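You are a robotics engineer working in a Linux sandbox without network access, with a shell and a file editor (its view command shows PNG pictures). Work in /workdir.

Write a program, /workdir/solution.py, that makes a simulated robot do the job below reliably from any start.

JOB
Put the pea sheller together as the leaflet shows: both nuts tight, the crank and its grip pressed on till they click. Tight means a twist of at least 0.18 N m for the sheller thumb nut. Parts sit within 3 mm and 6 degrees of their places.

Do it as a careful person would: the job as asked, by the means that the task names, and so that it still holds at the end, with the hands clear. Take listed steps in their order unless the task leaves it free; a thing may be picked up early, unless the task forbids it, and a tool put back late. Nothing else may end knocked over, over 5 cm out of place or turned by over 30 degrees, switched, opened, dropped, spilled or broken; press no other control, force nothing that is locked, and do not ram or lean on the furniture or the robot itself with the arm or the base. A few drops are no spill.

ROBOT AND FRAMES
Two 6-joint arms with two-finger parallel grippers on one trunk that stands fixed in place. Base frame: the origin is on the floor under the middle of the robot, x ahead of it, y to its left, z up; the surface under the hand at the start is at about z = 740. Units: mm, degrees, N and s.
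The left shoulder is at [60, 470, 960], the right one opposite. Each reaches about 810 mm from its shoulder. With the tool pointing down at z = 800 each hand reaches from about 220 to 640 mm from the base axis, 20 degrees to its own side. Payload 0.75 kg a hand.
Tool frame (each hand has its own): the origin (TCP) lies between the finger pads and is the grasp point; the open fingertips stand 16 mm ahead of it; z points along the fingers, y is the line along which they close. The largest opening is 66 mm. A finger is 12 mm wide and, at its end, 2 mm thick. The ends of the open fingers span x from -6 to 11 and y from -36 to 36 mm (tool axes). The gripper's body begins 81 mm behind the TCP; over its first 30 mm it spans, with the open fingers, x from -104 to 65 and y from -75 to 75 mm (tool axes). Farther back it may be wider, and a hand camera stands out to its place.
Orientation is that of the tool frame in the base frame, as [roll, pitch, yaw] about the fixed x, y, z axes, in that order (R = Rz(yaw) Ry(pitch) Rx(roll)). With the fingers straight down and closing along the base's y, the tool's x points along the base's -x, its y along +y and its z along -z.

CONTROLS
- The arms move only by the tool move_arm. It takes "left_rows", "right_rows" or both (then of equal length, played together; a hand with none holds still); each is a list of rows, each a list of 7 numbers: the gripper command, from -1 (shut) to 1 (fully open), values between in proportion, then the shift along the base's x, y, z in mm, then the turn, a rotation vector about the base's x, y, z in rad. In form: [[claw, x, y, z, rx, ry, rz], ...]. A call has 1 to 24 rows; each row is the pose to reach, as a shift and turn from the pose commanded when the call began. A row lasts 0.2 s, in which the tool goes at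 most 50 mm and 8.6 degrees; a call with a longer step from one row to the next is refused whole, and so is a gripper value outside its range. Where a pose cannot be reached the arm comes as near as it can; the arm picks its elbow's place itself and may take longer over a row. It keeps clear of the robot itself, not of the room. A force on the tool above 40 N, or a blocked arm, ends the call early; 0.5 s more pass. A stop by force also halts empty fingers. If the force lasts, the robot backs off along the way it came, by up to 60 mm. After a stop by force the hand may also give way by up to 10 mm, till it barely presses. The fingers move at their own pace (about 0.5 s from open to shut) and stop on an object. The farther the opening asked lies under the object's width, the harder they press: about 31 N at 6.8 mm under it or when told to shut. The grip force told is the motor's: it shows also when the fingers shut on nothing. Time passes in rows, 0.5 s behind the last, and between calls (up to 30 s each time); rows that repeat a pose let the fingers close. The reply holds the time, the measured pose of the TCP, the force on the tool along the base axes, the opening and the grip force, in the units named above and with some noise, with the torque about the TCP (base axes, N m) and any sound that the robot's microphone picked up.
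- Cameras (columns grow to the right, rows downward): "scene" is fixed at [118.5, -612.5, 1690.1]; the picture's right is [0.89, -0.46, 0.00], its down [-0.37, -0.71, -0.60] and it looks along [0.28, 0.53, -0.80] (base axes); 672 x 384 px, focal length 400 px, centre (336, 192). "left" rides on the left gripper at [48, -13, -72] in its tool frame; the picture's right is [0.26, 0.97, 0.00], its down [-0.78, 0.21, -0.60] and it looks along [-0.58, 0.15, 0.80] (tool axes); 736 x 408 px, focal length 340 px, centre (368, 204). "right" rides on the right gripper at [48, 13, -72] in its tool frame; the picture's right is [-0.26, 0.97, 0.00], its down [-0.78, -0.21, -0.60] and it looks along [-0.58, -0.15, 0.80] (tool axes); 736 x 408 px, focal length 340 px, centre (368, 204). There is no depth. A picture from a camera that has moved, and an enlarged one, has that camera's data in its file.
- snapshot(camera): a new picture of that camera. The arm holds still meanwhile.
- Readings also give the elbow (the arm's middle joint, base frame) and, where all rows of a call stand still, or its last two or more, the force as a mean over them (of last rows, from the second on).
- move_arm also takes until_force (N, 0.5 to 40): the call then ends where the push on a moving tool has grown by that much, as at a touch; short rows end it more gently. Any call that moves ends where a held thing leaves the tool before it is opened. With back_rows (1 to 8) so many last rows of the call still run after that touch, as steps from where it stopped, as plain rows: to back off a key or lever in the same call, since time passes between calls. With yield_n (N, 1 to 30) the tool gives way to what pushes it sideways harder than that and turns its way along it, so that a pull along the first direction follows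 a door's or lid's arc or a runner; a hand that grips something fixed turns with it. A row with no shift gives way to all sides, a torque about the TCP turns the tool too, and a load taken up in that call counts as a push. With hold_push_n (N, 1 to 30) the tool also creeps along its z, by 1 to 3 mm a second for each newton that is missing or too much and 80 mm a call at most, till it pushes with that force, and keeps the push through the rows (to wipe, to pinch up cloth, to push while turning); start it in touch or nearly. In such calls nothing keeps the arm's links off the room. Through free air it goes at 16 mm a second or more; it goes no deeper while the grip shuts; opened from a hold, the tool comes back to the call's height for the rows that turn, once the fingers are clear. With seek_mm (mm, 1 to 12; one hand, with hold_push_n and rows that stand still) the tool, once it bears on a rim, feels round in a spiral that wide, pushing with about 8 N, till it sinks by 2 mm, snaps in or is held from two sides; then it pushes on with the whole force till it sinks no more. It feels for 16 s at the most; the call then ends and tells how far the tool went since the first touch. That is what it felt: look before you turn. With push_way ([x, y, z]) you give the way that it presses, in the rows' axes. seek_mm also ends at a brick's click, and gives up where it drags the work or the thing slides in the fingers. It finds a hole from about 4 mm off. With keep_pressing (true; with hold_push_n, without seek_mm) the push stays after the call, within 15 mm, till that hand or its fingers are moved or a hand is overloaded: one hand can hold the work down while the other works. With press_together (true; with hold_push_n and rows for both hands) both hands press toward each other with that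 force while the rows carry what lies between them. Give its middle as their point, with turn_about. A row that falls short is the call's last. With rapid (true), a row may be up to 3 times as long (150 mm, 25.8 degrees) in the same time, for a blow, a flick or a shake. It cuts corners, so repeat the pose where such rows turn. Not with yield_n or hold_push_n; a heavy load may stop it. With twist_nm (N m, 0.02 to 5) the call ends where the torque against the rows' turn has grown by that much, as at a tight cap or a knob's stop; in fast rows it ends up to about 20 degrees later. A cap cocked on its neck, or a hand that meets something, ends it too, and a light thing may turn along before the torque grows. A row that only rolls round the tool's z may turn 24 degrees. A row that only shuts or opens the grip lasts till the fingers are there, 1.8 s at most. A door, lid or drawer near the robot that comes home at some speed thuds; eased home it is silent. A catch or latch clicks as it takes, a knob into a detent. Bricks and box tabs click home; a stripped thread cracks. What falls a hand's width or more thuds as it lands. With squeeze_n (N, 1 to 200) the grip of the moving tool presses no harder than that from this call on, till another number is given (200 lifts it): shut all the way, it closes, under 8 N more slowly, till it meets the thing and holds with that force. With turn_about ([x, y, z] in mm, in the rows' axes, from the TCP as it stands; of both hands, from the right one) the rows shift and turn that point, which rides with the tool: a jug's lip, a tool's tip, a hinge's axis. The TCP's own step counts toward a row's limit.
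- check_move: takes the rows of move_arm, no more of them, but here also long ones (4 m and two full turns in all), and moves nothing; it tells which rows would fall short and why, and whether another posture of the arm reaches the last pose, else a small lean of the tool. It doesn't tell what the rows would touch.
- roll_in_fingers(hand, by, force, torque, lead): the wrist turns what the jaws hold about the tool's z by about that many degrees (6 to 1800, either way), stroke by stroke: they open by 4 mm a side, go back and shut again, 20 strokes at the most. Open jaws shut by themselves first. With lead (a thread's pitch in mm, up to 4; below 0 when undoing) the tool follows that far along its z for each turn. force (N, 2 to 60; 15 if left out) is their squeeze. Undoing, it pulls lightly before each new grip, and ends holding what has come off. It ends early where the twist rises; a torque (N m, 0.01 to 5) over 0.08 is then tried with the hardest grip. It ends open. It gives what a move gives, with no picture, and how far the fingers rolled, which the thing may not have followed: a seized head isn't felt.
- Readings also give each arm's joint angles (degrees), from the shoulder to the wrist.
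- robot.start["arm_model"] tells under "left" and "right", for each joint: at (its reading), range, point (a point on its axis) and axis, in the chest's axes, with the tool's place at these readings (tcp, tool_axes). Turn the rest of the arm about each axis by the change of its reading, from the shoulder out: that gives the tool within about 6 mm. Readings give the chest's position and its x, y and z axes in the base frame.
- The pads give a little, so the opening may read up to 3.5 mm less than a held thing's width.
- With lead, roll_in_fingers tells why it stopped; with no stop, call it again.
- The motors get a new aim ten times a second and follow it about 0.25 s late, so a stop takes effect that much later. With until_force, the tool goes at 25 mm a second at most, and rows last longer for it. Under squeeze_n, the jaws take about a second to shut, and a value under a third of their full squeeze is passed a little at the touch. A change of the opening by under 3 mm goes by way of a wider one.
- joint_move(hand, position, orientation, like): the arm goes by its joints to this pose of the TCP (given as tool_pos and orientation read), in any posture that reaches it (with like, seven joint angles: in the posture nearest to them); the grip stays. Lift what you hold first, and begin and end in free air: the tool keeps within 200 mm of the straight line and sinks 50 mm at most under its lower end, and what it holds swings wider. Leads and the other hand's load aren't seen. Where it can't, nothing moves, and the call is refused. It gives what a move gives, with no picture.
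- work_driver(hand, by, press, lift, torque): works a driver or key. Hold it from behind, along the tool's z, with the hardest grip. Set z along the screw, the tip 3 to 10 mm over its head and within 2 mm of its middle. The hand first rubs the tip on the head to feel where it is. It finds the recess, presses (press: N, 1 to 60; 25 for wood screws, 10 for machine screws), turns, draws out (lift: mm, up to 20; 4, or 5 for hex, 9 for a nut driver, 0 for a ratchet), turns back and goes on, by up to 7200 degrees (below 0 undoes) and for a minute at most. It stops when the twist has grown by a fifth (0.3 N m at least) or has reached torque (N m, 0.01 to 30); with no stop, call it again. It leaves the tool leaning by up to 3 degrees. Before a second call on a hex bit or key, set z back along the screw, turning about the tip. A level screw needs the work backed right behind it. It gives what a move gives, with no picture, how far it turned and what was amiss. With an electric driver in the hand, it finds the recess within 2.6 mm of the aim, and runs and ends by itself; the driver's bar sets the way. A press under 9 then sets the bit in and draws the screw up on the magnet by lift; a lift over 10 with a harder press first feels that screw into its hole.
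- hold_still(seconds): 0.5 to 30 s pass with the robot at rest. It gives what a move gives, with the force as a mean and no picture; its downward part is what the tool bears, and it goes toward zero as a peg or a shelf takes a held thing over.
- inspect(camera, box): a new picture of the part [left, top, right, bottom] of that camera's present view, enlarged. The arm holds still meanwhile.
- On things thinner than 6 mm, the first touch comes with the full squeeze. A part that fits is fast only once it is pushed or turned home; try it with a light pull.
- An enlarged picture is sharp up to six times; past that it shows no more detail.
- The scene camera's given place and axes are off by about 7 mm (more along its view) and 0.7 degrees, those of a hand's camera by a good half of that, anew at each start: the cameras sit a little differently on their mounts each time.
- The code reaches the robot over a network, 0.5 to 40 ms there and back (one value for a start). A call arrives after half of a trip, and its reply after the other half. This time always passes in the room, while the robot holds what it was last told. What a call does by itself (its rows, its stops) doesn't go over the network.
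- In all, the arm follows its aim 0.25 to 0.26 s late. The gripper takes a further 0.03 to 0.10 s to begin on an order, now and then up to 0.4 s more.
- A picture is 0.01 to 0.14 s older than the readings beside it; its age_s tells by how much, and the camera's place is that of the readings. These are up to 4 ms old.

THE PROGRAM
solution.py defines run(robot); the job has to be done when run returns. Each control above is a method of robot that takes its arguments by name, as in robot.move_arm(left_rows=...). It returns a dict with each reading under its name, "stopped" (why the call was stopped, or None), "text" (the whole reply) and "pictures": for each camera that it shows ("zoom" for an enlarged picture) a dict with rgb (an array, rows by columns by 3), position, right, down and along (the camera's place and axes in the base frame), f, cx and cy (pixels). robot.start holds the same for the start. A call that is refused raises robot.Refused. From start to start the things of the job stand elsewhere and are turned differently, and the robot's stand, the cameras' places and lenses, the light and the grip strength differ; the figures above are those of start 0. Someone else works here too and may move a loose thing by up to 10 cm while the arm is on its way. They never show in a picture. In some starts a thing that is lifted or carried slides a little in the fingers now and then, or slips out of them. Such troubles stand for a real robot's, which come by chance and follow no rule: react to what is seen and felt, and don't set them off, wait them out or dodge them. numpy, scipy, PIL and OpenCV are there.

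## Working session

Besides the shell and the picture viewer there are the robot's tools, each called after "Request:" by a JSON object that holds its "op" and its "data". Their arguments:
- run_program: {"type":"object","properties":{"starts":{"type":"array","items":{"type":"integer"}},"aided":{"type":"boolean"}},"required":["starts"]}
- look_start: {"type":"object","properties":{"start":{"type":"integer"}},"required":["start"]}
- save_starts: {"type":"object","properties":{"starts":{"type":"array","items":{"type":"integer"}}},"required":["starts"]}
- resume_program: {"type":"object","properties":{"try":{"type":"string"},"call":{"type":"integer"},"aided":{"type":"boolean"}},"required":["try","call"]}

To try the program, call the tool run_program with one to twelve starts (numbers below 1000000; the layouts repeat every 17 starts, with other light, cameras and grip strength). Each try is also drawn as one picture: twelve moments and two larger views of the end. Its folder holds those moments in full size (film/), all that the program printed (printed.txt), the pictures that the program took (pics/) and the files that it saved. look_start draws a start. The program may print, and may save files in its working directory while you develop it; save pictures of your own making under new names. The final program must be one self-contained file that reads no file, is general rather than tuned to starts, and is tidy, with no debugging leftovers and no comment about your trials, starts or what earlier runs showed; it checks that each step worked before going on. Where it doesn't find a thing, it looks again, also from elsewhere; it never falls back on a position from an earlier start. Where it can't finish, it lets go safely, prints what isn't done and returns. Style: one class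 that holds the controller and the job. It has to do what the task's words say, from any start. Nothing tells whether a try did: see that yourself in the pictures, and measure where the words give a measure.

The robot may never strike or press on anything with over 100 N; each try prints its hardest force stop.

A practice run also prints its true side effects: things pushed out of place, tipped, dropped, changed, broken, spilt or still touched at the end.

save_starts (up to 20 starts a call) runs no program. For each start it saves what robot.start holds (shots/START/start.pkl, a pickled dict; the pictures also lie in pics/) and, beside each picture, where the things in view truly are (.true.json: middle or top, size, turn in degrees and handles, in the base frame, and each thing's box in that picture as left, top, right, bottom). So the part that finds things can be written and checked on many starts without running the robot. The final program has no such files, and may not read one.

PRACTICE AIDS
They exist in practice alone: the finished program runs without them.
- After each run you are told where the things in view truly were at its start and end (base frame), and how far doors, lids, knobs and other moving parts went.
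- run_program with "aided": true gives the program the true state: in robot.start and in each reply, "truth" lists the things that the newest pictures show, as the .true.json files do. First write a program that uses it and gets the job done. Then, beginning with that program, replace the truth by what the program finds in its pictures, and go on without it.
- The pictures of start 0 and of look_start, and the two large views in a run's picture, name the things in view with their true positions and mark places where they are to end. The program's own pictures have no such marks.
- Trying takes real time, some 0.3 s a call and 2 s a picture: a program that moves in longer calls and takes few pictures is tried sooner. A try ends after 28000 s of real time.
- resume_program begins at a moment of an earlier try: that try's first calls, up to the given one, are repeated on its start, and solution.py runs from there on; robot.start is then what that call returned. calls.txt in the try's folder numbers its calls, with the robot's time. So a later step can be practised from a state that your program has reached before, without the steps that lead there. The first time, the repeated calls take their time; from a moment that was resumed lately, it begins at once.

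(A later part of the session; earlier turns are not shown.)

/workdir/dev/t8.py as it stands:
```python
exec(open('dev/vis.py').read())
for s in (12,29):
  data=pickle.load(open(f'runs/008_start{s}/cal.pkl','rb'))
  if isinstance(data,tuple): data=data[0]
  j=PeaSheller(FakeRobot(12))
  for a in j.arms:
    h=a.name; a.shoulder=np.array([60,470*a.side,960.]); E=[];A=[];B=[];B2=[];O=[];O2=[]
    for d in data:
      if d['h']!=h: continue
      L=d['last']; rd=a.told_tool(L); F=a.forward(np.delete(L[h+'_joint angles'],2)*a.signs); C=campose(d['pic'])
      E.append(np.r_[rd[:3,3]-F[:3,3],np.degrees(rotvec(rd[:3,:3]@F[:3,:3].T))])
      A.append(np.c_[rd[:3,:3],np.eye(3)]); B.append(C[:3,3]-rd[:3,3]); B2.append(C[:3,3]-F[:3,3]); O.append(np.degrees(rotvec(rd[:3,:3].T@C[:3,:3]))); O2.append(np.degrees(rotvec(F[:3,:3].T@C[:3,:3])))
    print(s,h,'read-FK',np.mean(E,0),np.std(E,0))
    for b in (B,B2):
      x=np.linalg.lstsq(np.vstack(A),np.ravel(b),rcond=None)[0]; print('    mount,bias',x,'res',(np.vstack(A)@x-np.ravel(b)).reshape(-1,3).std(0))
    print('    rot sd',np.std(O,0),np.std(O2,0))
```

```bash
cd /workdir && cat src/j_job.py
```

```text
    # ------------------------------------------------------------ bringing the frame within reach

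    def grounded(self, place):
        """Whether the frame or its crank would touch a board there."""
        outline = apply(place, [(x, y, 5) for x, y in [*itertools.product((-85, 85), (-105, 105)), (150, 0)]])
        return self.room(outline[None], np.zeros(5), [self.furniture[arm.name + " board"] for arm in self.arms])[0] < 2

    def berth(self):
        """Where the frame should stand: both studs under a hand that points straight down, the crank's side free."""
        middle = np.mean([self.furniture[arm.name + " board"][1][1, 3] for arm in self.arms])
        facing = 90 * np.sign(heading(self.frame[:3, 0]))
        nuts = np.mean([thing.centre for thing in self.things if thing.kind is NUT] or [self.arms[0].shoulder], axis=0)
        nearer = min(self.arms, key=lambda arm: np.linalg.norm(arm.shoulder - nuts))

        def cost(place):
            studs = apply(place, [(x, 20, 0) for x in (-62, 62)])
            excess = {arm: np.maximum(np.linalg.norm((studs - arm.shoulder)[:, :2], axis=1) - 535, 0) for arm in self.arms}
            return (np.sum(np.min(list(excess.values()), axis=0) ** 2) / 10 + min(excess[nearer].max(), 60) + abs(place[1, 3]) / 10
                    + 500 * self.grounded(place) + 3 * max(abs(wrapped(heading(place[:3, 0]) - facing)) - 12, 0)
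                    + 30 * (place is not self.frame))

        x = max(self.top[0, 0] + 85, 345)
        return min([self.frame] + [pose((x, middle + y, self.table), turn(Z, facing)) for y in range(-75, 76, 5)], key=cost)

    def towing(self, arm, frames, pins):
        """Ways for an arm to keep hold of one of those guide pins while the frame takes those poses: cost and tool poses."""
        turns = frames[:, :3, :3] @ frames[0, :3, :3].T
        tools = []
        for pin, follows, yaw, tilt in itertools.product(pins, (0, 1), range(0, 360, 20), range(-45, 46, 15)):
            rotations = (turns if follows else np.eye(3)[None]) @ turn(Z, yaw) @ turn(Y, 180 + tilt)
            tools.append(np.tile(np.eye(4), (len(frames), 1, 1)))
            tools[-1][:, :3, :3], tools[-1][:, :3, 3] = rotations, frames[:, :3] @ np.r_[pin, 1] - rotations @ PAD[:3, 3]
        tools = np.array(tools)
        costs, joints = self.strain(arm, tools)
        costs = np.where(np.abs(np.diff(joints, axis=1)).max((1, 2)) < 15, costs.max(1), np.inf)
        for k in (len(frames) - 1, len(frames) // 2, 0):
            self.frame, live = frames[k], np.isfinite(costs)
            costs[live] = np.maximum(costs[live], self.rate(arm, None, tools[live, k], 10, 0 * Z, 3))
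        return [(costs[k], tools[k]) for k in np.argsort(costs)[:100] if np.isfinite(costs[k])]

    def trailing(self, pin, shift):
        """The poses that the frame takes as it trails behind one pin; its friction acts about 70 mm from its middle."""
        frames, count = [self.frame], 2 + int(np.linalg.norm(shift) / 6)
        for _ in range(count):
            lever = frames[-1][:3, :3] @ pin * (1, 1, 0)
            rotation = rot(np.cross(lever, shift / count) / (70 ** 2 + lever @ lever)) @ frames[-1][:3, :3]
            frames.append(pose(apply(frames[-1], pin) + shift / count - rotation @ pin, rotation))
        return np.array(frames)

    def tow_plan(self, goal):
        """The frame's poses and the tool poses that slide it toward the goal, with both hands if both reach it."""
        frames = np.array([self.frame, *self.between(self.frame, goal, 6)])
        left, right = self.arms
        while len(frames) > 2:
            pairs = itertools.product(*(self.towing(arm, frames, PINS[PINS[:, 0] * arm.side * frames[-1, 1, 0] > 0]) for arm in self.arms))
            for (_, ours), (_, theirs) in sorted(pairs, key=lambda pair: pair[0][0] + pair[1][0]):
                some = [0, len(frames) // 2, -1]
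                if self.apart(*self.arm_balls(left, left.inverse(ours[some]), 16), right, right.inverse(theirs[some]), 16).min() > 35:
                    return frames, {left: ours, right: theirs}
            frames = frames[:len(frames) // 2 + 1]
        ways = []
        for arm, pin, share in itertools.product(self.arms, PINS, (0.5, 0.8)):
            frames = self.trailing(pin, share * (apply(goal, pin) - apply(self.frame, pin)))
            remaining = np.linalg.norm(apply(frames[-1], PINS) - apply(goal, PINS), axis=1).mean()
            ways += [(cost + remaining / 8 + 20 * self.grounded(frames[-1]), frames, {arm: tools})
                     for cost, tools in self.towing(arm, frames, [pin])[:1]]
        if not ways:
            raise Setback("no hand reaches the frame")
        return min(ways, key=lambda way: way[0])[1:]

    def tow(self, frames, paths):
        """Slides the frame over the table by its guide pins."""
        for arm in self.arms:
            if arm not in paths:
                self.park(arm)
        for arm, tools in paths.items():
            self.fingers(arm, 16)
            self.travel(arm, arm.inverse(tools[0] @ pose((0, 0, -STANDOFF))))
            self.reach_in(arm, self.check_frame(arm) @ inv(frames[0]) @ tools[0])
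        try:
            for arm in paths:
                self.fingers(arm, 0)
            if any(abs(arm.width - 5.2) > 2.5 for arm in paths):
                raise Setback("a hand missed its pin")
            self.doubt_frame(*((3, 6) if len(paths) == 2 else (8, 10)))
            self.play({arm: arm.aims(arm.inverse(tools))[0] for arm, tools in paths.items()}, 0.15)
            lags = {arm: np.clip((tools[-1] - arm.tool)[:3, 3] * (1, 1, 0), -12, 12) for arm, tools in paths.items()}
            self.play({arm: arm.aims(arm.inverse(shifted(paths[arm][-1], lag))[None])[0] for arm, lag in lags.items()}, 0.1)
            meant, reached = ([(tool @ PAD)[:3, 3] for tool in tools]
                              for tools in zip(*((tools[-1], arm.tool) for arm, tools in paths.items())))
            rotation = turn(Z, heading(reached[-1] - reached[0]) - heading(meant[-1] - meant[0]))
            self.frame = pose((np.mean(reached, 0) - rotation @ np.mean(meant, 0)) * (1, 1, 0), rotation) @ frames[-1] @ inv(frames[0]) @ self.frame
        finally:
            self.relax(*paths)
            for arm in paths:
                self.fingers(arm, 16)
            for arm in paths:
                self.back_off(arm)
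        for arm in paths:
            self.check_frame(arm)

    def site_frame(self):
        """Clears the frame's way and draws it to where the hands can work on it from above."""
        for _ in range(16):
            goal = self.berth()
            if np.linalg.norm(offset(self.frame, goal) * (100, 100, 100, 1, 1, 1)) < 12:
                return
            try:
                frames, paths = self.tow_plan(goal)
                lane = [(FRAME.shape, place) for place in [*frames[3::4], frames[-1], *self.between(frames[-1], goal, 25)]]
                in_way = [thing for thing in self.things if thing.seat is None
                          and self.room(thing.corners[None], np.zeros(len(thing.corners)), lane)[0] < 8]
                if in_way:
                    plan = self.prepare(in_way[0], keep_out=lane)
                    self.pick(in_way[0], plan)
                    self.put_down(plan.arm, plan.spot)
                else:
                    self.tow(frames, paths)
            except Setback as setback:
                self.recover(setback)
        raise Setback("the frame couldn't be drawn within reach")

    # ------------------------------------------------------------ tightening a nut

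    def over_nut(self, arm, place, height, wrist=-STROKE / 2):
        """The tool pose that pinches a nut from straight above, at that height over its place and that wrist angle."""
        tool = pose(apply(place, (0, 0, 22.5 + height)), np.diag([-1., 1, -1]))
        return tool @ spin(Z, wrist - arm.inverse(tool)[5]) @ pose((-1, 0, 0))

    def take_nut(self, arm, tool):
        self.straight(arm, tool, 0.2, free=False)
        self.settle(arm, tool, across=1.3, along=2.2, degrees=2.5, tries=4)
        self.relax(arm, lean=0.5)
        self.fingers(arm, 0)
        if abs(arm.width - 25.5) > 3:
            raise Setback("the fingers didn't close on the thumb nut as they should")

    def wind_back(self, arm, place, height):
        """Lets go of a nut and turns the hand back above it."""
        self.relax(arm)
        self.fingers(arm, NUT_OPENING)
        self.straight(arm, self.over_nut(arm, place, height + 13, arm.joints[5]), 0.25)
        self.roll(arm, -STROKE / 2 - arm.joints[5])

    def tighten(self, seat):
        """Screws a nut down, stroke by stroke, till it withstands the twist twice running."""
        place = self.frame @ seat.place
        arm = min(self.arms, key=lambda arm: self.strain(arm, self.over_nut(arm, place, STANDOFF, 0)[None])[0][0])
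        self.park(self.other(arm))
        self.fingers(arm, NUT_OPENING)
        self.travel(arm, arm.inverse(self.over_nut(arm, place, 40)))
        place, firm = self.check_frame(arm) @ seat.place, False
        self.straight(arm, self.over_nut(arm, place, seat.height + 15), 0.3)
        try:
            for _ in range(14):
                self.take_nut(arm, self.over_nut(arm, place, seat.height))
                before = arm.joints[5]
                if not firm:
                    firm = (self.roll(arm, STROKE / 2 - before, sink=1.0, twist_nm=0.9 * TIGHT)
                            or self.reply[arm.name + "_moment"][2] > 0.8 * TIGHT)
                elif firm := self.roll(arm, 60, 5, twist_nm=1.5 * TIGHT) or self.reply[arm.name + "_moment"][2] > TIGHT:
                    seat.height = 0.0
                    return
                seat.height = max(seat.height - (arm.joints[5] - before) / 360, 0)
                self.wind_back(arm, place, seat.height)
            raise Setback("the thumb nut doesn't get tight")
        finally:
            self.relax(arm)
            self.fingers(arm, NUT_OPENING)
            self.back_off(arm)
            self.doubt_frame(1, 2)

    # ------------------------------------------------------------ pressing a part on

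    def press_home(self, arm, seat, tool):
        """Pushes the load on toward a tool pose, a little harder each time, till it is heard to snap in.

        If nothing is heard, a light pull tells whether it is fast all the same."""
        way = self.frame[:3, :3] @ seat.way
        self.doubt_frame(1, 2)
        for beyond in range(0, 22, 3):
            if not self.snapped and (arm.tool - tool)[:3, 3] @ way < 9:
                self.follow(arm, arm.inverse(shifted(tool, beyond * way)), 0.12, free=False)
        if not self.snapped:
            self.relax(arm)
            pressed = arm.tool
            self.straight(arm, shifted(pressed, -12 * way), 0.12, free=False)
            if (pressed - arm.tool)[:3, 3] @ way > 7:
                raise Setback("the %s didn't click" % seat.kind.name)

    def sight_crank(self, arm, seen):
        """The crank turns with its roller: moves its seat and that of its grip to where it is seen to hang."""
        (crank,), (grip,) = self.steps[-2:]
        crank.thing.pose = place = seen @ crank.place
        view = self.close_up(arm, crank.thing)
        others = self.bodies([crank.thing]) + ([] if arm.load is None else [(arm.load.shape, arm.tool @ arm.hold)])
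        fits = [view.fit(CRANK.shape, place @ spin(Z, a), spread((0.3, 0.3, 6), (0.3, 0.3, 0.7)), others)
                for a in (0, -5, 5, -10, 10, -16, 16, -24, 24, -32, 32)]
        best = max(fits, key=lambda fit: (fit.score - 0.3) * fit.length)
        if best.score > 0.45 and best.length > 40:
            change = crank.place @ pose(rotation=rot(offset(place, best.pose)[2] * Z)) @ inv(crank.place)
            crank.place, grip.place = change @ crank.place, change @ grip.place
        return best

    # ------------------------------------------------------------ the job

    def mount(self, arm, seat):
        """Sets the load in its seat and lets go."""
        thing, self.snapped = arm.load, False
        try:
            tool = self.insert(arm, seat)
            if seat.kind in (CRANK, GRIP):
                self.press_home(arm, seat, tool)
        except Setback:
            if arm.load is not None:
                self.withdraw(arm, seat)
            raise
        self.release(arm, 2.5)
        thing.seat, seat.thing, seat.height = seat, thing, seat.proud * (seat.kind is NUT)

    def loose(self, kind):
        return [thing for thing in self.things if thing.kind is kind and thing.seat is None]

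    def fit_part(self, seat, moves):
        """Makes one move with a part for that seat: into the seat, or to a spot from which it can get there."""
        thing = min(self.loose(seat.kind), key=lambda thing: np.linalg.norm(thing.centre - (self.frame @ seat.place)[:3, 3]))
        if seat.kind is GRIP and moves:
            arm = self.nearest(self.frame)
            for _ in self.views_of(arm, self.steps[-2][0].thing, arm.tool, ()):
                self.sight_crank(arm, self.check_frame(arm))
        plan = self.prepare(thing, goal=self.seat_costs(thing, seat), patience=4 + 3 * moves)
        self.mishaps.append((plan.arm, plan.tool))
        self.pick(thing, plan)
        self.mishaps.pop()
        if plan.spot is None:
            self.mount(plan.arm, seat)
        else:
            self.put_down(plan.arm, plan.spot)

    def recover(self, setback):
        """Frees the hands, makes sure of the frame, and looks for what got lost."""
        print("setback:", setback)
        for _ in range(3):
            try:
                for arm in self.arms:
                    if arm.load is not None:
                        self.set_aside(arm)
                arm = self.nearest(self.frame)
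                self.park(self.other(arm))
                self.fingers(arm, OPENING)
                self.find_frame(arm)
                return self.search(rounds=1)
            except Setback as another:
                print("setback:", another)
                if all(arm.load is None for arm in self.arms):
                    return
        raise Setback("the hands can't be freed")

    def install(self, seat):
        """Gets a part into a seat, and makes sure that it sits there."""
        searches = 0
        for moves in range(14):
            try:
                if seat.thing is None and self.loose(seat.kind):
                    self.fit_part(seat, moves)
                elif seat.thing is None:
                    if (searches := searches + 1) > 2:
                        break
                    self.search()
                if seat.thing is not None:
                    if seat.kind is NUT:
                        self.verify(seat)
                        self.tighten(seat)
                    self.verify(seat)
                    seat.done = True
                    return
            except Setback as setback:
                self.recover(setback)
        raise Setback("the %s couldn't be fitted" % seat.kind.name)

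    def leave(self):
        """Puts down what the hands hold and takes them clear."""
        for action, arm in itertools.product((self.set_aside, self.park), self.arms):
            try:
                if action == self.park or arm.load is not None:
                    action(arm)
            except Setback as setback:
                print("setback:", setback)

    def work(self):
        try:
            self.survey()
            self.site_frame()
            for seat in itertools.chain(*self.steps):
                self.install(seat)
        except Setback as setback:
            print("stopped:", setback)
        finally:
            self.leave()
        undone = [seat.kind.name for seat in itertools.chain(*self.steps) if not seat.done]
        print("not done: " + ", ".join(undone) if undone else "The pea sheller is put together.")


def run(robot):
    PeaSheller(robot).work()
```

```bash
cd /workdir && cat src/e_arm.py; cat dev/dbg.py dev/full.py dev/off.py; cat /tmp/t8.py
```

```text
# ---------------------------------------------------------------- the controller and the job

STANDOFF, HARD = 40.0, 7.0
TIGHT, STROKE, NUT_OPENING = 0.22, 310.0, 40.0
Plan = collections.namedtuple("Plan", "arm grasp tool spot")


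class Setback(Exception):
    """A step did not go as planned."""


class PeaSheller:
    """Moves the arms, keeps track of the things on the table, and does the job."""

    def __init__(self, robot):
        self.robot = robot
        self.arms = [Arm(name, robot.start) for name in ("left", "right")]
        self.frame = None
        self.things, self.haunts, self.mishaps = [], [], []
        self.top = np.array([(240, -650), (790, 750)])
        self.furniture = {"stand": (Shape(box((-300, 190), (-600, 600), (600, 850)), 100), pose()),
                          "wall": (Shape(box((-300, 1100), (0, 300), (600, 1600)), 100), pose((0, 570, 0))),
                          "unknown": (Shape(box((175, 1100), (-800, 800), (700, 800))
                                            + box((660, 1100), (-400, 600), (800, 1080)), 100), pose())}
        each_arm = np.r_[1, 0.5, 0.8, 2, 2, 3, np.radians([0.4, 0.4, 0.4]), 3, 3, 5, 2, 2, 1.5]
        self.doubt = np.diag(np.r_[each_arm, each_arm, 0.001, 0.001, 0, 0, 0, 1] ** 2)
        self.steps = leaflet_steps()
        self.reply, self.snapped = robot.start, False

    # ------------------------------------------------------------ moving

    def call(self, control, **arguments):
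        try:
            self.reply = getattr(self.robot, control)(**arguments)
        except self.robot.Refused as refusal:
            raise Setback("a move was refused: %s" % refusal)
        self.snapped |= "snap" in str(self.reply.get("heard"))
        for arm in self.arms:
            arm.read(self.reply)
        return self.reply

    def follow(self, arm, path, pace=1.0, free=True, **options):
        """Runs along joint positions; free tells that the hand is in free air all the way."""
        path, first = np.atleast_2d(path), arm.joints
        aims, ways = arm.aims(path)
        self.play({arm: aims}, pace, **options)
        if free and not arm.pressed:
            moved = arm.joints - first
            arm.learn_sag(np.where(np.abs(path - first).max(0) > 2, ways, np.sign(moved) * (np.abs(moved) > JERKINESS)))

    def play(self, paths, pace=1.0, **options):
        """Sends paths of joint aims, one for each arm named, as rows of even length."""
        paths = {arm: np.vstack([arm.aim, aims]) for arm, aims in paths.items()}
        efforts = []
        for arm, aims in paths.items():
            if np.isnan(aims).any():
                raise Setback("the way leads out of the arm's reach")
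            tools = arm.forward(aims)
            cosines = (np.einsum("nij,nij->n", tools[1:, :3, :3], tools[:-1, :3, :3]) - 1) / 2
            efforts += [np.linalg.norm(np.diff(tools[:, :3, 3], axis=0), axis=1) / 45,
                        np.degrees(np.arccos(np.clip(cosines, -1, 1))) / 7.8, np.abs(np.diff(aims, axis=0)).max(1) / 9]
        done = np.r_[0, np.cumsum(np.max(efforts, axis=0) / pace + 1e-9)]
        marks = np.linspace(0, done[-1], 1 + int(np.ceil(done[-1])))[1:]
        for chunk in np.array_split(marks, int(np.ceil(len(marks) / 24))):
            rows = {}
            for arm, aims in paths.items():
                steps = np.array([np.interp(chunk, done, column) for column in aims.T]).T
                origin, arm.aim = arm.forward(arm.aim), steps[-1]
                rows[arm.name + "_rows"] = [[arm.claw, *(tool[:3, 3] - origin[:3, 3]), *rotvec(tool[:3, :3] @ origin[:3, :3].T)]
                                            for tool in arm.forward(steps)]
            if self.call("move_arm", **rows, **options)["stopped"] or "out of reach" in self.reply["text"]:
                for arm in paths:
                    arm.halted()
                raise Setback("the arm was stopped: %s" % (self.reply["stopped"] or "out of reach"))

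    def relax(self, *arms, lean=0.0):
        """Takes all push off the hands, so that they stay put; with lean they would sooner sink than rise."""
        self.play({arm: arm.told_joints + arm.lead(arm.told_joints, lean * np.eye(6)[1]) for arm in arms}, 0.3)

    @staticmethod
    def between(start, end, step=8.0):
        """Poses on the straight way from one pose to another."""
        shift, twist = end[:3, 3] - start[:3, 3], rotvec(end[:3, :3] @ start[:3, :3].T)
        count = 1 + int(max(np.linalg.norm(shift) / step, np.degrees(np.linalg.norm(twist)) / 2.5))
        return [pose(start[:3, 3] + s * shift, rot(s * twist) @ start[:3, :3]) for s in np.linspace(0, 1, count + 1)[1:]]

    @staticmethod
    def sweep(*corners):
        """Joint positions on the way through the given ones."""
        return np.vstack([np.linspace(a, b, 2 + int(np.abs(b - a).max() / 2))[1:] for a, b in zip(corners, corners[1:])])

    def straight(self, arm, tool, pace=1.0, free=True, **options):
        tools = self.between(arm.tool, tool)
        path = arm.trace(tools, arm.joints)
        if len(path) < max(len(tools) - 1, 1):
            raise Setback("the arm can't follow a straight way")
        self.follow(arm, path, pace, free, **options)

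    def roll(self, arm, degrees, step=23.0, sink=0.0, **options):
        """Turns the hand about its own axis while it sinks along it; tells whether something stopped it."""
        command = arm.forward(arm.aim)
        motion = np.r_[sink * command[:3, 2], np.radians(degrees) * command[:3, 2]]
        rows = [[arm.claw, *(share * motion)] for share in np.linspace(0, 1, 1 + int(np.ceil(abs(degrees) / step)))[1:]]
        stopped = self.call("move_arm", **{arm.name + "_rows": rows}, **options)["stopped"]
        arm.aim = arm.inverse(command @ pose((0, 0, sink), turn(Z, degrees)))
        if stopped:
            arm.halted()
        return bool(stopped)

    def fingers(self, arm, width, **options):
        claw = float(np.clip(2 * width / OPENING - 1, -1, 1))
        if claw != arm.claw:
            arm.claw = claw
            self.call("move_arm", **{arm.name + "_rows": [[claw, 0, 0, 0, 0, 0, 0]]}, **options)

    # ------------------------------------------------------------ looking

    def look(self, arm, point=None, field=None):
        """A picture from a hand; with point and field, enlarged to show that many mm round the point."""
        if point is None:
            picture = self.robot.snapshot(camera=arm.name)["pictures"][arm.name]
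        else:
            whole = View(self.robot.start["pictures"][arm.name], arm.tool @ arm.mount)
            half = whole.size / 2 * np.clip(field * whole.scale(point) / whole.size[1], 1 / 6, 1)
            middle = np.clip(whole.project(point), half, whole.size - half)
            corners = [int(round(v)) for v in (*(middle - half), *(middle + half))]
            picture = self.robot.inspect(camera=arm.name, box=corners)["pictures"]["zoom"]
        return self.view(arm, picture)

    def view(self, arm, picture):
        arm.match(shifted(arm.told_camera(picture), -arm.told_bias) @ inv(arm.told_mount))
        view = View(picture, arm.tool @ arm.mount, arm.wood)
        view.fingers = [(finger_shape(round(arm.width, 1)), arm.tool)]
        return view

    def learn(self, sensitivity, noise, belief, fit):
        """Kalman update of joint offsets, camera mounts and the frame's pose from one fit."""
        expected = sensitivity @ self.doubt @ sensitivity.T + noise
        gain = self.doubt @ sensitivity.T @ np.linalg.inv(expected)
        change = gain @ offset(belief, fit.pose)
        self.doubt -= gain @ (expected - np.linalg.inv(fit.information + np.linalg.inv(expected))) @ gain.T
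        self.doubt = (self.doubt + self.doubt.T) / 2
        for arm in self.arms:
            joints, mount, shoulder = np.split(change[arm.errors], (6, 12))
            arm.offsets, arm.mount, arm.shoulder = arm.offsets + joints, nudge(arm.mount, mount), arm.shoulder + shoulder
        if self.frame is not None:
            self.frame = nudge(self.frame, change[30:])

    def calibrate_mount(self, arm, view):
        """Finds where the camera really sits on the hand, from the fingers in its picture."""
        shape, tool = view.fingers[0]
        sensitivity = np.zeros((6, 36))
        sensitivity[:, arm.errors][:, 6:12] = -adjoint(arm.mount)
        noise = spread(0.2, 0.25)
        covariance = sensitivity @ self.doubt @ sensitivity.T + noise
        guesses = [view.slide(shape, shifted(tool, depth * view.camera[:3, 2]), 10, fingers=False)[0]
                   for depth in range(-15, 16, 3)]
        fits = [view.fit(shape, guess, covariance, prior=tool, reach=3, rounds=12, fingers=False) for guess in guesses]
        best = max(fits, key=lambda fit: fit.score)
        if best.score > 0.3:
            self.learn(sensitivity, noise, tool, best)
        return best

    def sight_frame(self, arm, view, others=(), guess=None):
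        """Fits the frame in a picture and learns from it; gives its pose as seen, or None if it isn't there."""
        from_camera = -adjoint(inv(self.frame) @ view.camera)
        sensitivity = np.zeros((6, 36))
        sensitivity[:, arm.errors] = from_camera @ np.c_[adjoint(inv(arm.mount)) @ arm.jacobian(arm.joints), np.eye(6),
                                                         np.r_[np.zeros((3, 3)), view.camera[:3, :3].T]]
        sensitivity[:, 30:] = np.eye(6)
        noise = from_camera @ spread(0.1, 0.3) @ from_camera.T
        covariance = sensitivity @ self.doubt @ sensitivity.T + noise
        reach = 3 * np.sqrt(np.trace(covariance[3:, 3:])) if guess is None else 0
        if guess is None:
            guess = self.frame if reach < 3 else view.slide(FRAME.shape, self.frame, reach, others)[0]
        fit = view.fit(FRAME.shape, guess, covariance, others, self.frame, *((2.5, 9) if reach < 8 else (9, 18)))
        if fit.score < (0.3 if len(others) > 3 else 0.4):
            return None
        self.learn(sensitivity, noise, self.frame, fit)
        return arm.tool @ arm.mount @ inv(view.camera) @ fit.pose

    def check_frame(self, arm):
        """The frame's pose as a hand's camera sees it from where it is."""
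        view, others = self.look(arm), self.bodies([FRAME])
        others += [] if arm.load is None else [(arm.load.shape, arm.tool @ arm.hold)]
        if view.visible(FRAME.shape, self.frame, others)[3] < 80:
            return self.frame
        for degrees, mm in ((0.2, 0.5), (2, 5)):
            self.doubt_frame(degrees, mm)
            if (seen := self.sight_frame(arm, view, others)) is not None:
                return seen
        raise Setback("the frame isn't where it was")

    def doubt_frame(self, degrees, mm):
        """The frame may have slid on the table."""
        self.doubt[32:35, 32:35] += np.diag([np.radians(degrees), mm, mm]) ** 2

    def viewpoint(self, arm, point, direction, distance, roll, pixel=(368, 130)):
        """The tool pose from which the camera sees a point along a direction, at that pixel."""
        ray = unit(np.r_[(np.array(pixel) - (368, 204)) / 340, 1])
        level = turn(Z, roll) @ np.diag([-1., 1, -1]) @ arm.mount[:3, :3]
        return pose(point - unit(direction) * distance, swing(level @ ray, direction) @ level) @ inv(arm.mount)

    def settle(self, arm, tool, spot=(0, 0, 10), way=Z, across=0.6, along=1.5, degrees=1.0, tries=6):
        """Corrects in free air till a spot of the hand is where that tool pose puts it.

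        Each try moves only those joints that gain more than their jerks are likely to cost."""
        lengthwise = np.outer(way, way)
        weights = np.zeros((6, 6))
        weights[:3, :3] = np.degrees(1) / degrees * np.eye(3)
        weights[3:, 3:] = (lengthwise / along + (np.eye(3) - lengthwise) / across) @ tool[:3, :3]
        weights = weights @ adjoint(pose(-np.asarray(spot, float)))
        for attempt in range(tries + 1):
            gap = weights @ offset(arm.tool, tool)
            miss = max(np.linalg.norm(gap[:3]), np.linalg.norm(gap[3:]))
            if miss < 1 + 0.05 * attempt or attempt == tries or attempt > 0 and arm.pressed:
                return miss < 2.6
            effect, best = weights @ arm.jacobian(arm.joints), (np.inf, None)
            for chosen in list(itertools.product((0, 1), repeat=6))[1:]:
                some = effect * chosen
                step = np.linalg.solve(some.T @ some + 0.05 * np.eye(6), some.T @ gap)
                cost = np.sum((some @ step - gap) ** 2) + 0.5 * np.sum((some * JERKINESS) ** 2)
                best = min(best, (cost, step), key=lambda pair: pair[0])
            self.follow(arm, arm.joints + best[1], 0.3)
import pickle, time, traceback, sys
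np.set_printoptions(precision=1,suppress=True,linewidth=200)
OUT=open('o.txt','w')
TRUTHS=[]
class G: calls=0; job=None; truth=None
def log(*a): print(*[round(float(x),2) if isinstance(x,(float,np.floating)) else x for x in a],file=OUT,flush=True)
DEG=np.array([57.3,57.3,57.3,1,1,1])
class Counted:
    def __init__(s,r): s.r=r; s.start=r.start; s.Refused=r.Refused
    def __getattr__(s,n):
        f=getattr(s.r,n)
        def g(**k):
            G.calls+=1; r=f(**k)
            if r.get('truth') and r.get('pictures'): G.truth=r['truth']; TRUTHS.append((G.calls,r['truth']))
            return r
        return g
def light(v): return dict(pic=dict(rgb=cv2.imencode('.jpg',v.rgb,[cv2.IMWRITE_JPEG_QUALITY,95,cv2.IMWRITE_JPEG_SAMPLING_FACTOR,cv2.IMWRITE_JPEG_SAMPLING_FACTOR_444])[1],f=v.f,cx=v.middle[0]+.5,cy=v.middle[1]+.5),camera=v.camera,tool=v.fingers[0][1],wood=v.wood)
MOVES=[]; SHOTS=[]
def wrap(name,after=None,before=None):
    f=getattr(PeaSheller,name)
    def g(self,*a,**k):
        x=before(self,*a,**k) if before else None
        r=f(self,*a,**k)
        if after: after(self,r,x,*a,**k)
        return r
    setattr(PeaSheller,name,g)
def now(j): return '[%d %.0fs]'%(G.calls,j.reply['t'])
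def tilt(T): return round(angle(T[:3,2],Z),1)
def _f(j,r,x,arm,path,pace=1.0,free=True,**o): MOVES.append(dict(h=arm.name,q0=x[0],a0=x[1],sag=x[2],path=np.atleast_2d(path)[-2:],q1=arm.joints,a1=arm.aim.copy(),off=arm.offsets,free=free,load=arm.load.kind.name if arm.load else None,force=arm.force,t=j.reply['t'],call=G.calls))
wrap('follow',_f,lambda j,arm,*a,**k:(arm.joints,arm.aim.copy(),arm.sag.copy()))
def _l(j,v,x,arm,point=None,field=None):
    fr=sys._getframe(2); by=[]
    while fr and len(by)<3:
        if fr.f_code.co_name not in ('g','close_up'): by.append(fr.f_code.co_name)
        fr=fr.f_back
    v.index=len(SHOTS); SHOTS.append(dict(light(v),h=arm.name,point=point,width=arm.width,t=j.reply['t'],call=G.calls,by=by,q=arm.told_joints,frame=j.frame,fits=[],hold=arm.hold,load=arm.load.kind.name if arm.load else None))
wrap('look',_l)
_fit=View.fit
NAMES={id(k.shape):k.name for k in KIT+[FRAME]}
def fit(self,shape,place,*a,**k):
    r=_fit(self,shape,place,*a,**k); G.fit=r; G.view=getattr(self,'index',None)
    if G.view is not None and G.view<len(SHOTS) and id(shape) in NAMES: SHOTS[G.view]['fits'].append((NAMES[id(shape)],place,r.pose,r.score,r.length))
    return r
View.fit=fit
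def hook(name,fmt,before=None):
    if hasattr(PeaSheller,name): wrap(name,lambda j,r,x,*a,**k:log(now(j),name,*fmt(j,r,x,*a,**k)),before)
hook('prepare',lambda j,r,x,th,**k:(th.kind.name,r.arm.name,'at',th.centre,'moved',th.centre-x,'tilt',tilt(th.pose),'m',th.merit,'w',r.grasp.width,'way',r.grasp.tool[:3,2],'spot',None if r.spot is None else r.spot[:3,3],'v',len(SHOTS)-1),lambda j,th,**k:th.centre)
hook('pick',lambda j,r,x,th,p:('width',p.arm.width,'fit',G.fit.score,G.fit.length,th.centre-x,'hold-nom',offset(inv(p.arm.hold),inv(inv(p.tool)@G.pose0))*DEG),lambda j,th,p:(setattr(G,'pose0',th.pose),th.centre)[1])
def _gd(j,arm,x):
    pad=pose((3.5,0,10)); return offset(pad,arm.hold@inv(x)@pad)*DEG
hook('gauge',lambda j,r,x,arm:(r.score,round(r.length),'d',_gd(j,arm,x),'w',arm.width,'v',len(SHOTS)-1),lambda j,arm:arm.hold)
wrap('sight_frame',lambda j,r,x,arm,*a,**k:log(now(j),'  sight',G.fit.score,round(G.fit.length),None if r is None else (offset(x,r)*DEG),'v',len(SHOTS)-1) if 'leaflet' in j.furniture else None,lambda j,*a,**k:j.frame)
if 0: hook('push',lambda j,r,x,arm,tool,way,most:('short',r,'err',(arm.tool-tool)[:3,3]@j.frame[:3,:3],offset(tool,arm.tool)[:3]*57.3,'F',arm.force,'calls',G.calls-x),lambda j,*a:G.calls)
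wrap('settle',lambda j,r,x,arm,tool,spot=(0,0,10),*a,**k:log(now(j),'  settle',r,(apply(arm.tool,spot)-apply(tool,spot))@j.frame[:3,:3],offset(tool,arm.tool)[:3]*57.3,'n',G.calls-x) if arm.load or not r else None,lambda j,*a,**k:G.calls)
def true_of(j,seat):
    T=G.truth
    if not T: return ''
    T=T.get('things',T) if isinstance(T,dict) else T
    fr=[t for c,x in TRUTHS for t in (x.get('things',x) if isinstance(x,dict) else x) if t['name']=='sheller frame']
    if not fr: return ''
    fr=fr[-1]; F=pose(np.array(fr['centre'])-(0,0,82.5),turn(Z,fr['yaw']))
    want=apply(seat.place,seat.kind.shape.centre); key=seat.kind.name.split()
    c=[(np.linalg.norm(apply(inv(F),t['centre'])-want),t) for t in T if all(k in t['name'] for k in key)]
    if not c: return 'none'
    t=min(c,key=lambda p:p[0])[1]
    return 'TRUE %s yaw %d tilt %d %s'%(apply(inv(F),t['centre'])-want,wrapped(t['yaw']-fr['yaw']),t['tilt'],{k:v for k,v in t.items() if k not in('name','centre','size','yaw','tilt','foot_top_z','box')} or '')
hook('misfit',lambda j,r,x,arm,seat:(seat.kind.name,r[0].score,round(r[0].length),r[1]*DEG,true_of(j,seat),'v',len(SHOTS)-1))
hook('tow',lambda j,r,x,fr,p:(len(p),'from',x[:3,3],heading(x[:3,0]),'goal',fr[-1][:3,3],heading(fr[-1][:3,0]),'got',j.frame[:3,3],heading(j.frame[:3,0])),lambda j,*a:j.frame)
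def _c(j,r,x,control,**k):
    extra=[l for l in r['text'].split('\n') if not l.startswith(('left_','right_','chest','t:','truth')) and 'joints allow' not in l and 'stops so far' not in l and 'torque grew' not in l]
    if extra: log(now(j),'!!',control,str(extra)[:200])
wrap('call',_c)
def _r(j,s):
    log(now(j),'SETBACK',s,'v',len(SHOTS)-1,[f.name for f in traceback.extract_tb(s.__traceback__) if f.name not in('g',)]); G.press=None; mark(j,'setback')
wrap('recover',before=_r)
_route=PeaSheller.route
def route(j,arm,goal,*a,**k):
    try: return _route(j,arm,goal,*a,**k)
    except Setback:
        log(now(j),'ROUTE',arm.name,list(arm.joints.round(2)),list(goal.round(2)),j.clearance(arm,[arm.joints,goal])); mark(j,'route'); raise
PeaSheller.route=route
wrap('install',before=lambda j,seat:mark(j,seat.kind.name))
wrap('site_frame',before=lambda j:(mark(j,'surveyed'),log('missing',[k.name for k in j.missing()])))
wrap('leave',before=lambda j:mark(j,'leave'))
hook('feed',lambda j,r,x,arm,tool,way,stages:(r,(arm.tool-tool)[:3,3]@j.frame[:3,:3],offset(tool,arm.tool)[:3]*57.3,'calls',G.calls-x),lambda j,*a:G.calls)
_roll=PeaSheller.roll
hook('roll',lambda j,r,x,arm,deg,*a,**k:(round(deg),r,'J6',arm.joints[5],'at',apply(inv(j.frame),arm.tool[:3,3]),'tilt',180-tilt(arm.tool),'F',arm.force,'M',j.reply[arm.name+'_moment'],'w',arm.width,j.reply[arm.name+'_finger_force']) if deg>0 else ('back',arm.joints[5],apply(inv(j.frame),arm.tool[:3,3])))
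hook('sight_crank',lambda j,r,x,arm,seen:(r.score,r.length,'pin at',j.steps[10][0].place[:3,3],offset(seen@j.steps[9][0].place,r.pose)*DEG,'v',len(SHOTS)-1))
def _p(j,r,x,arm,path,pace=1.0,free=True,**o):
    if getattr(G,'press',None) is not None: log(now(j),'   pressing',(arm.tool-G.press)[:3,3]@j.frame[:3,:3],offset(G.press,arm.tool)[:3]*57.3,'F',arm.force@j.frame[:3,:3],'w',arm.width)
wrap('follow',_p)
wrap('press_home',lambda j,*a:setattr(G,'press',None),lambda j,arm,seat,tool:setattr(G,'press',tool))
def dump(name,x): pickle.dump(x,open(name+".pkl","wb"))
SHAPES=dict(BOARD=BOARD,BOARD_RIM=BOARD_RIM,CRADLES=CRADLES,LEAFLET=LEAFLET)
def freeze(j):
    seats=[s for st in j.steps for s in st]
    th=[dict(name=t.kind.name,pose=t.pose,cov=t.covariance,merit=t.merit,support=t.support,sightings=t.sightings,seat=seats.index(t.seat) if t.seat else None,view=getattr(t.view,'index',None),pic=light(t.view) if t.view is not None and t.seat is None else None) for t in j.things]
    arms=[{k:(j.things.index(v) if k=='load' and v is not None else v) for k,v in vars(a).items()} for a in j.arms]
    furn={k:(next((n for n,x in SHAPES.items() if x is s),None) or [p.corners for p in s.solids],T) for k,(s,T) in j.furniture.items()}
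    rest={k:v for k,v in vars(j).items() if k not in('robot','arms','things','furniture','steps','reply','mishaps')}
    return dict(places=[s.place for s in seats],done=[s.done for s in seats],things=th,arms=arms,furn=furn,rest=rest,calls=G.calls,t=j.reply['t'],start={k:(v if k!='pictures' else {n:dict(p,rgb=cv2.imencode('.png',p['rgb'])[1]) for n,p in v.items() if n!='scene'}) for k,v in j.robot.start.items() if k!='truth'} if G.first else None)
def unshot(s):
    p=dict(s['pic']); p['rgb']=cv2.imdecode(p['rgb'],1); v=View(p,s['camera'],s['wood']); v.fingers=[(finger_shape(round(s.get('width',66),1)),s['tool'])]; return v
def thaw(robot,st,start):
    reply=robot.start; robot.start=dict(start,pictures={n:dict(p,rgb=cv2.imdecode(p['rgb'],1)) for n,p in start['pictures'].items()})
    j=PeaSheller(robot); vars(j).update(st['rest']); K={k.name:k for k in KIT}; seats=[s for x in j.steps for s in x]
    for t in st['things']:
        th=Thing(K[t['name']],t['pose'],t['cov'],unshot(t['pic']) if t['pic'] else None,t['merit'],t['support']); th.sightings=t['sightings']; j.things.append(th)
        if t['seat'] is not None: th.seat=seats[t['seat']]; th.seat.thing=th
    for a,d in zip(j.arms,st['arms']):
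        vars(a).update(d); a.told_joints=d['told_joints']; a.load=None if d['load'] is None else j.things[d['load']]
    j.furniture={k:(SHAPES[s] if isinstance(s,str) else Shape([Piece(c,[(c[0],c[1])]) for c in s],100),T) for k,(s,T) in st['furn'].items()}
    j.furniture['stand']=PeaSheller(robot).furniture['stand']; j.mishaps=[]
    for s,p in zip(seats,st.get('places',())): s.place=p
    for s,d in zip(seats,st.get('done',[s.thing is not None for s in seats])): s.done=d
    j.reply=dict(reply,t=st['t']); G.calls=st['calls']; return j
G.first=True; STATES={}
def mark(j,name):
    st=freeze(j)
    if G.first: STATES['start']=st['start']; G.first=False
    STATES[G.calls]=dict(st,name=name,start=None); log('=====',now(j),name,'cpu %.0f wall %.0f'%(time.process_time()-G.c0,time.time()-G.t0))
def begin(robot,resume=None):
    G.t0,G.c0=time.time(),time.process_time(); robot=Counted(robot)
    if resume:
        S=pickle.load(open('/workdir/runs/%s/states.pkl'%resume[0],'rb')); G.job=thaw(robot,S[resume[1]],S['start']); STATES['start']=S['start']; G.first=False
    else: G.job=PeaSheller(robot)
    return G.job
def finish(j):
    mark(j,'end'); dump('shots',SHOTS); dump('moves',MOVES); dump('states',STATES); dump('truths',TRUTHS)
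hook('hook_in',lambda j,r,x,arm,place:(r,'roller at',apply(inv(j.frame),(arm.tool@arm.hold)[:3,3]),'axis',(j.frame[:3,:3].T@(arm.tool@arm.hold)[:3,2])*57.3,'F',arm.force@j.frame[:3,:3]))
hook('withdraw',lambda j,r,x,arm,seat:('calls',G.calls-x),lambda j,*a:G.calls)
def run(robot):
    j=begin(robot)
    try: j.work()
    except Exception: log(traceback.format_exc()); print('CRASH')
    finish(j)
exec(open('/workdir/dev/vis.py').read())
_d=open('/workdir/dev/dbg.py').read()
class G: calls=0; first=False
SHAPES=dict(BOARD=BOARD,BOARD_RIM=BOARD_RIM,CRADLES=CRADLES,LEAFLET=LEAFLET)
exec(_d[_d.index('def unshot'):_d.index('G.first=True; STATES')])
class R0: start={'t':0}
def state(run,call=None):
    S=load('/workdir/runs/'+run,'states')
    if call is None: print({k:v['name'] for k,v in S.items() if k!='start'}); call=max(k for k in S if k!='start')
    return thaw(R0(),S[call],S['start'])
def tilt(T): return round(angle(T[:3,2],Z),1)
exec(open('/workdir/dev/off.py').read())
import glob
for d in sorted(glob.glob('/workdir/runs/03*_start*')+glob.glob('/workdir/runs/02[78]_start*')):
    try: H=load(d,'shots')
    except Exception: continue
    for i,s in enumerate(H):
        if s['by'][0]!='gauge' or len(s['fits'])<2: continue
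        F=s['fits']; first=F[0]; best=first
        for f in F[1:]:
            if f[3]>max(best[3],first[3]+0.1) and f[4]>0.5*first[4]: best=f
        sup=max(F,key=lambda f:(f[3]-0.3)*f[4])
        if best is first and (sup[3]-0.3)*sup[4]<1.3*(first[3]-0.3)*first[4]+5: continue
        v=shot(s); K=KINDS[first[0]]; ev=v.evidence(K.paints)
        o=lambda f: v.match(K.shape,[f[2]],ev,0,40)[0][0]
        def desc(f):
            tool=s['tool']; e=offset(PAD,inv(tool)@f[2]@inv(inv(tool)@first[1])@PAD)
            return '%.2f/%3d s%3d o%.2f r%3d x%3d z%3d'%(f[3],f[4],(f[3]-0.3)*f[4],o(f),e[1]*57.3,e[3],e[5])
        print(d[-11:],i,first[0][:8],'|',desc(first),'|',desc(best) if best is not first else 'first','|',desc(sup) if sup is not best else 'same')
```

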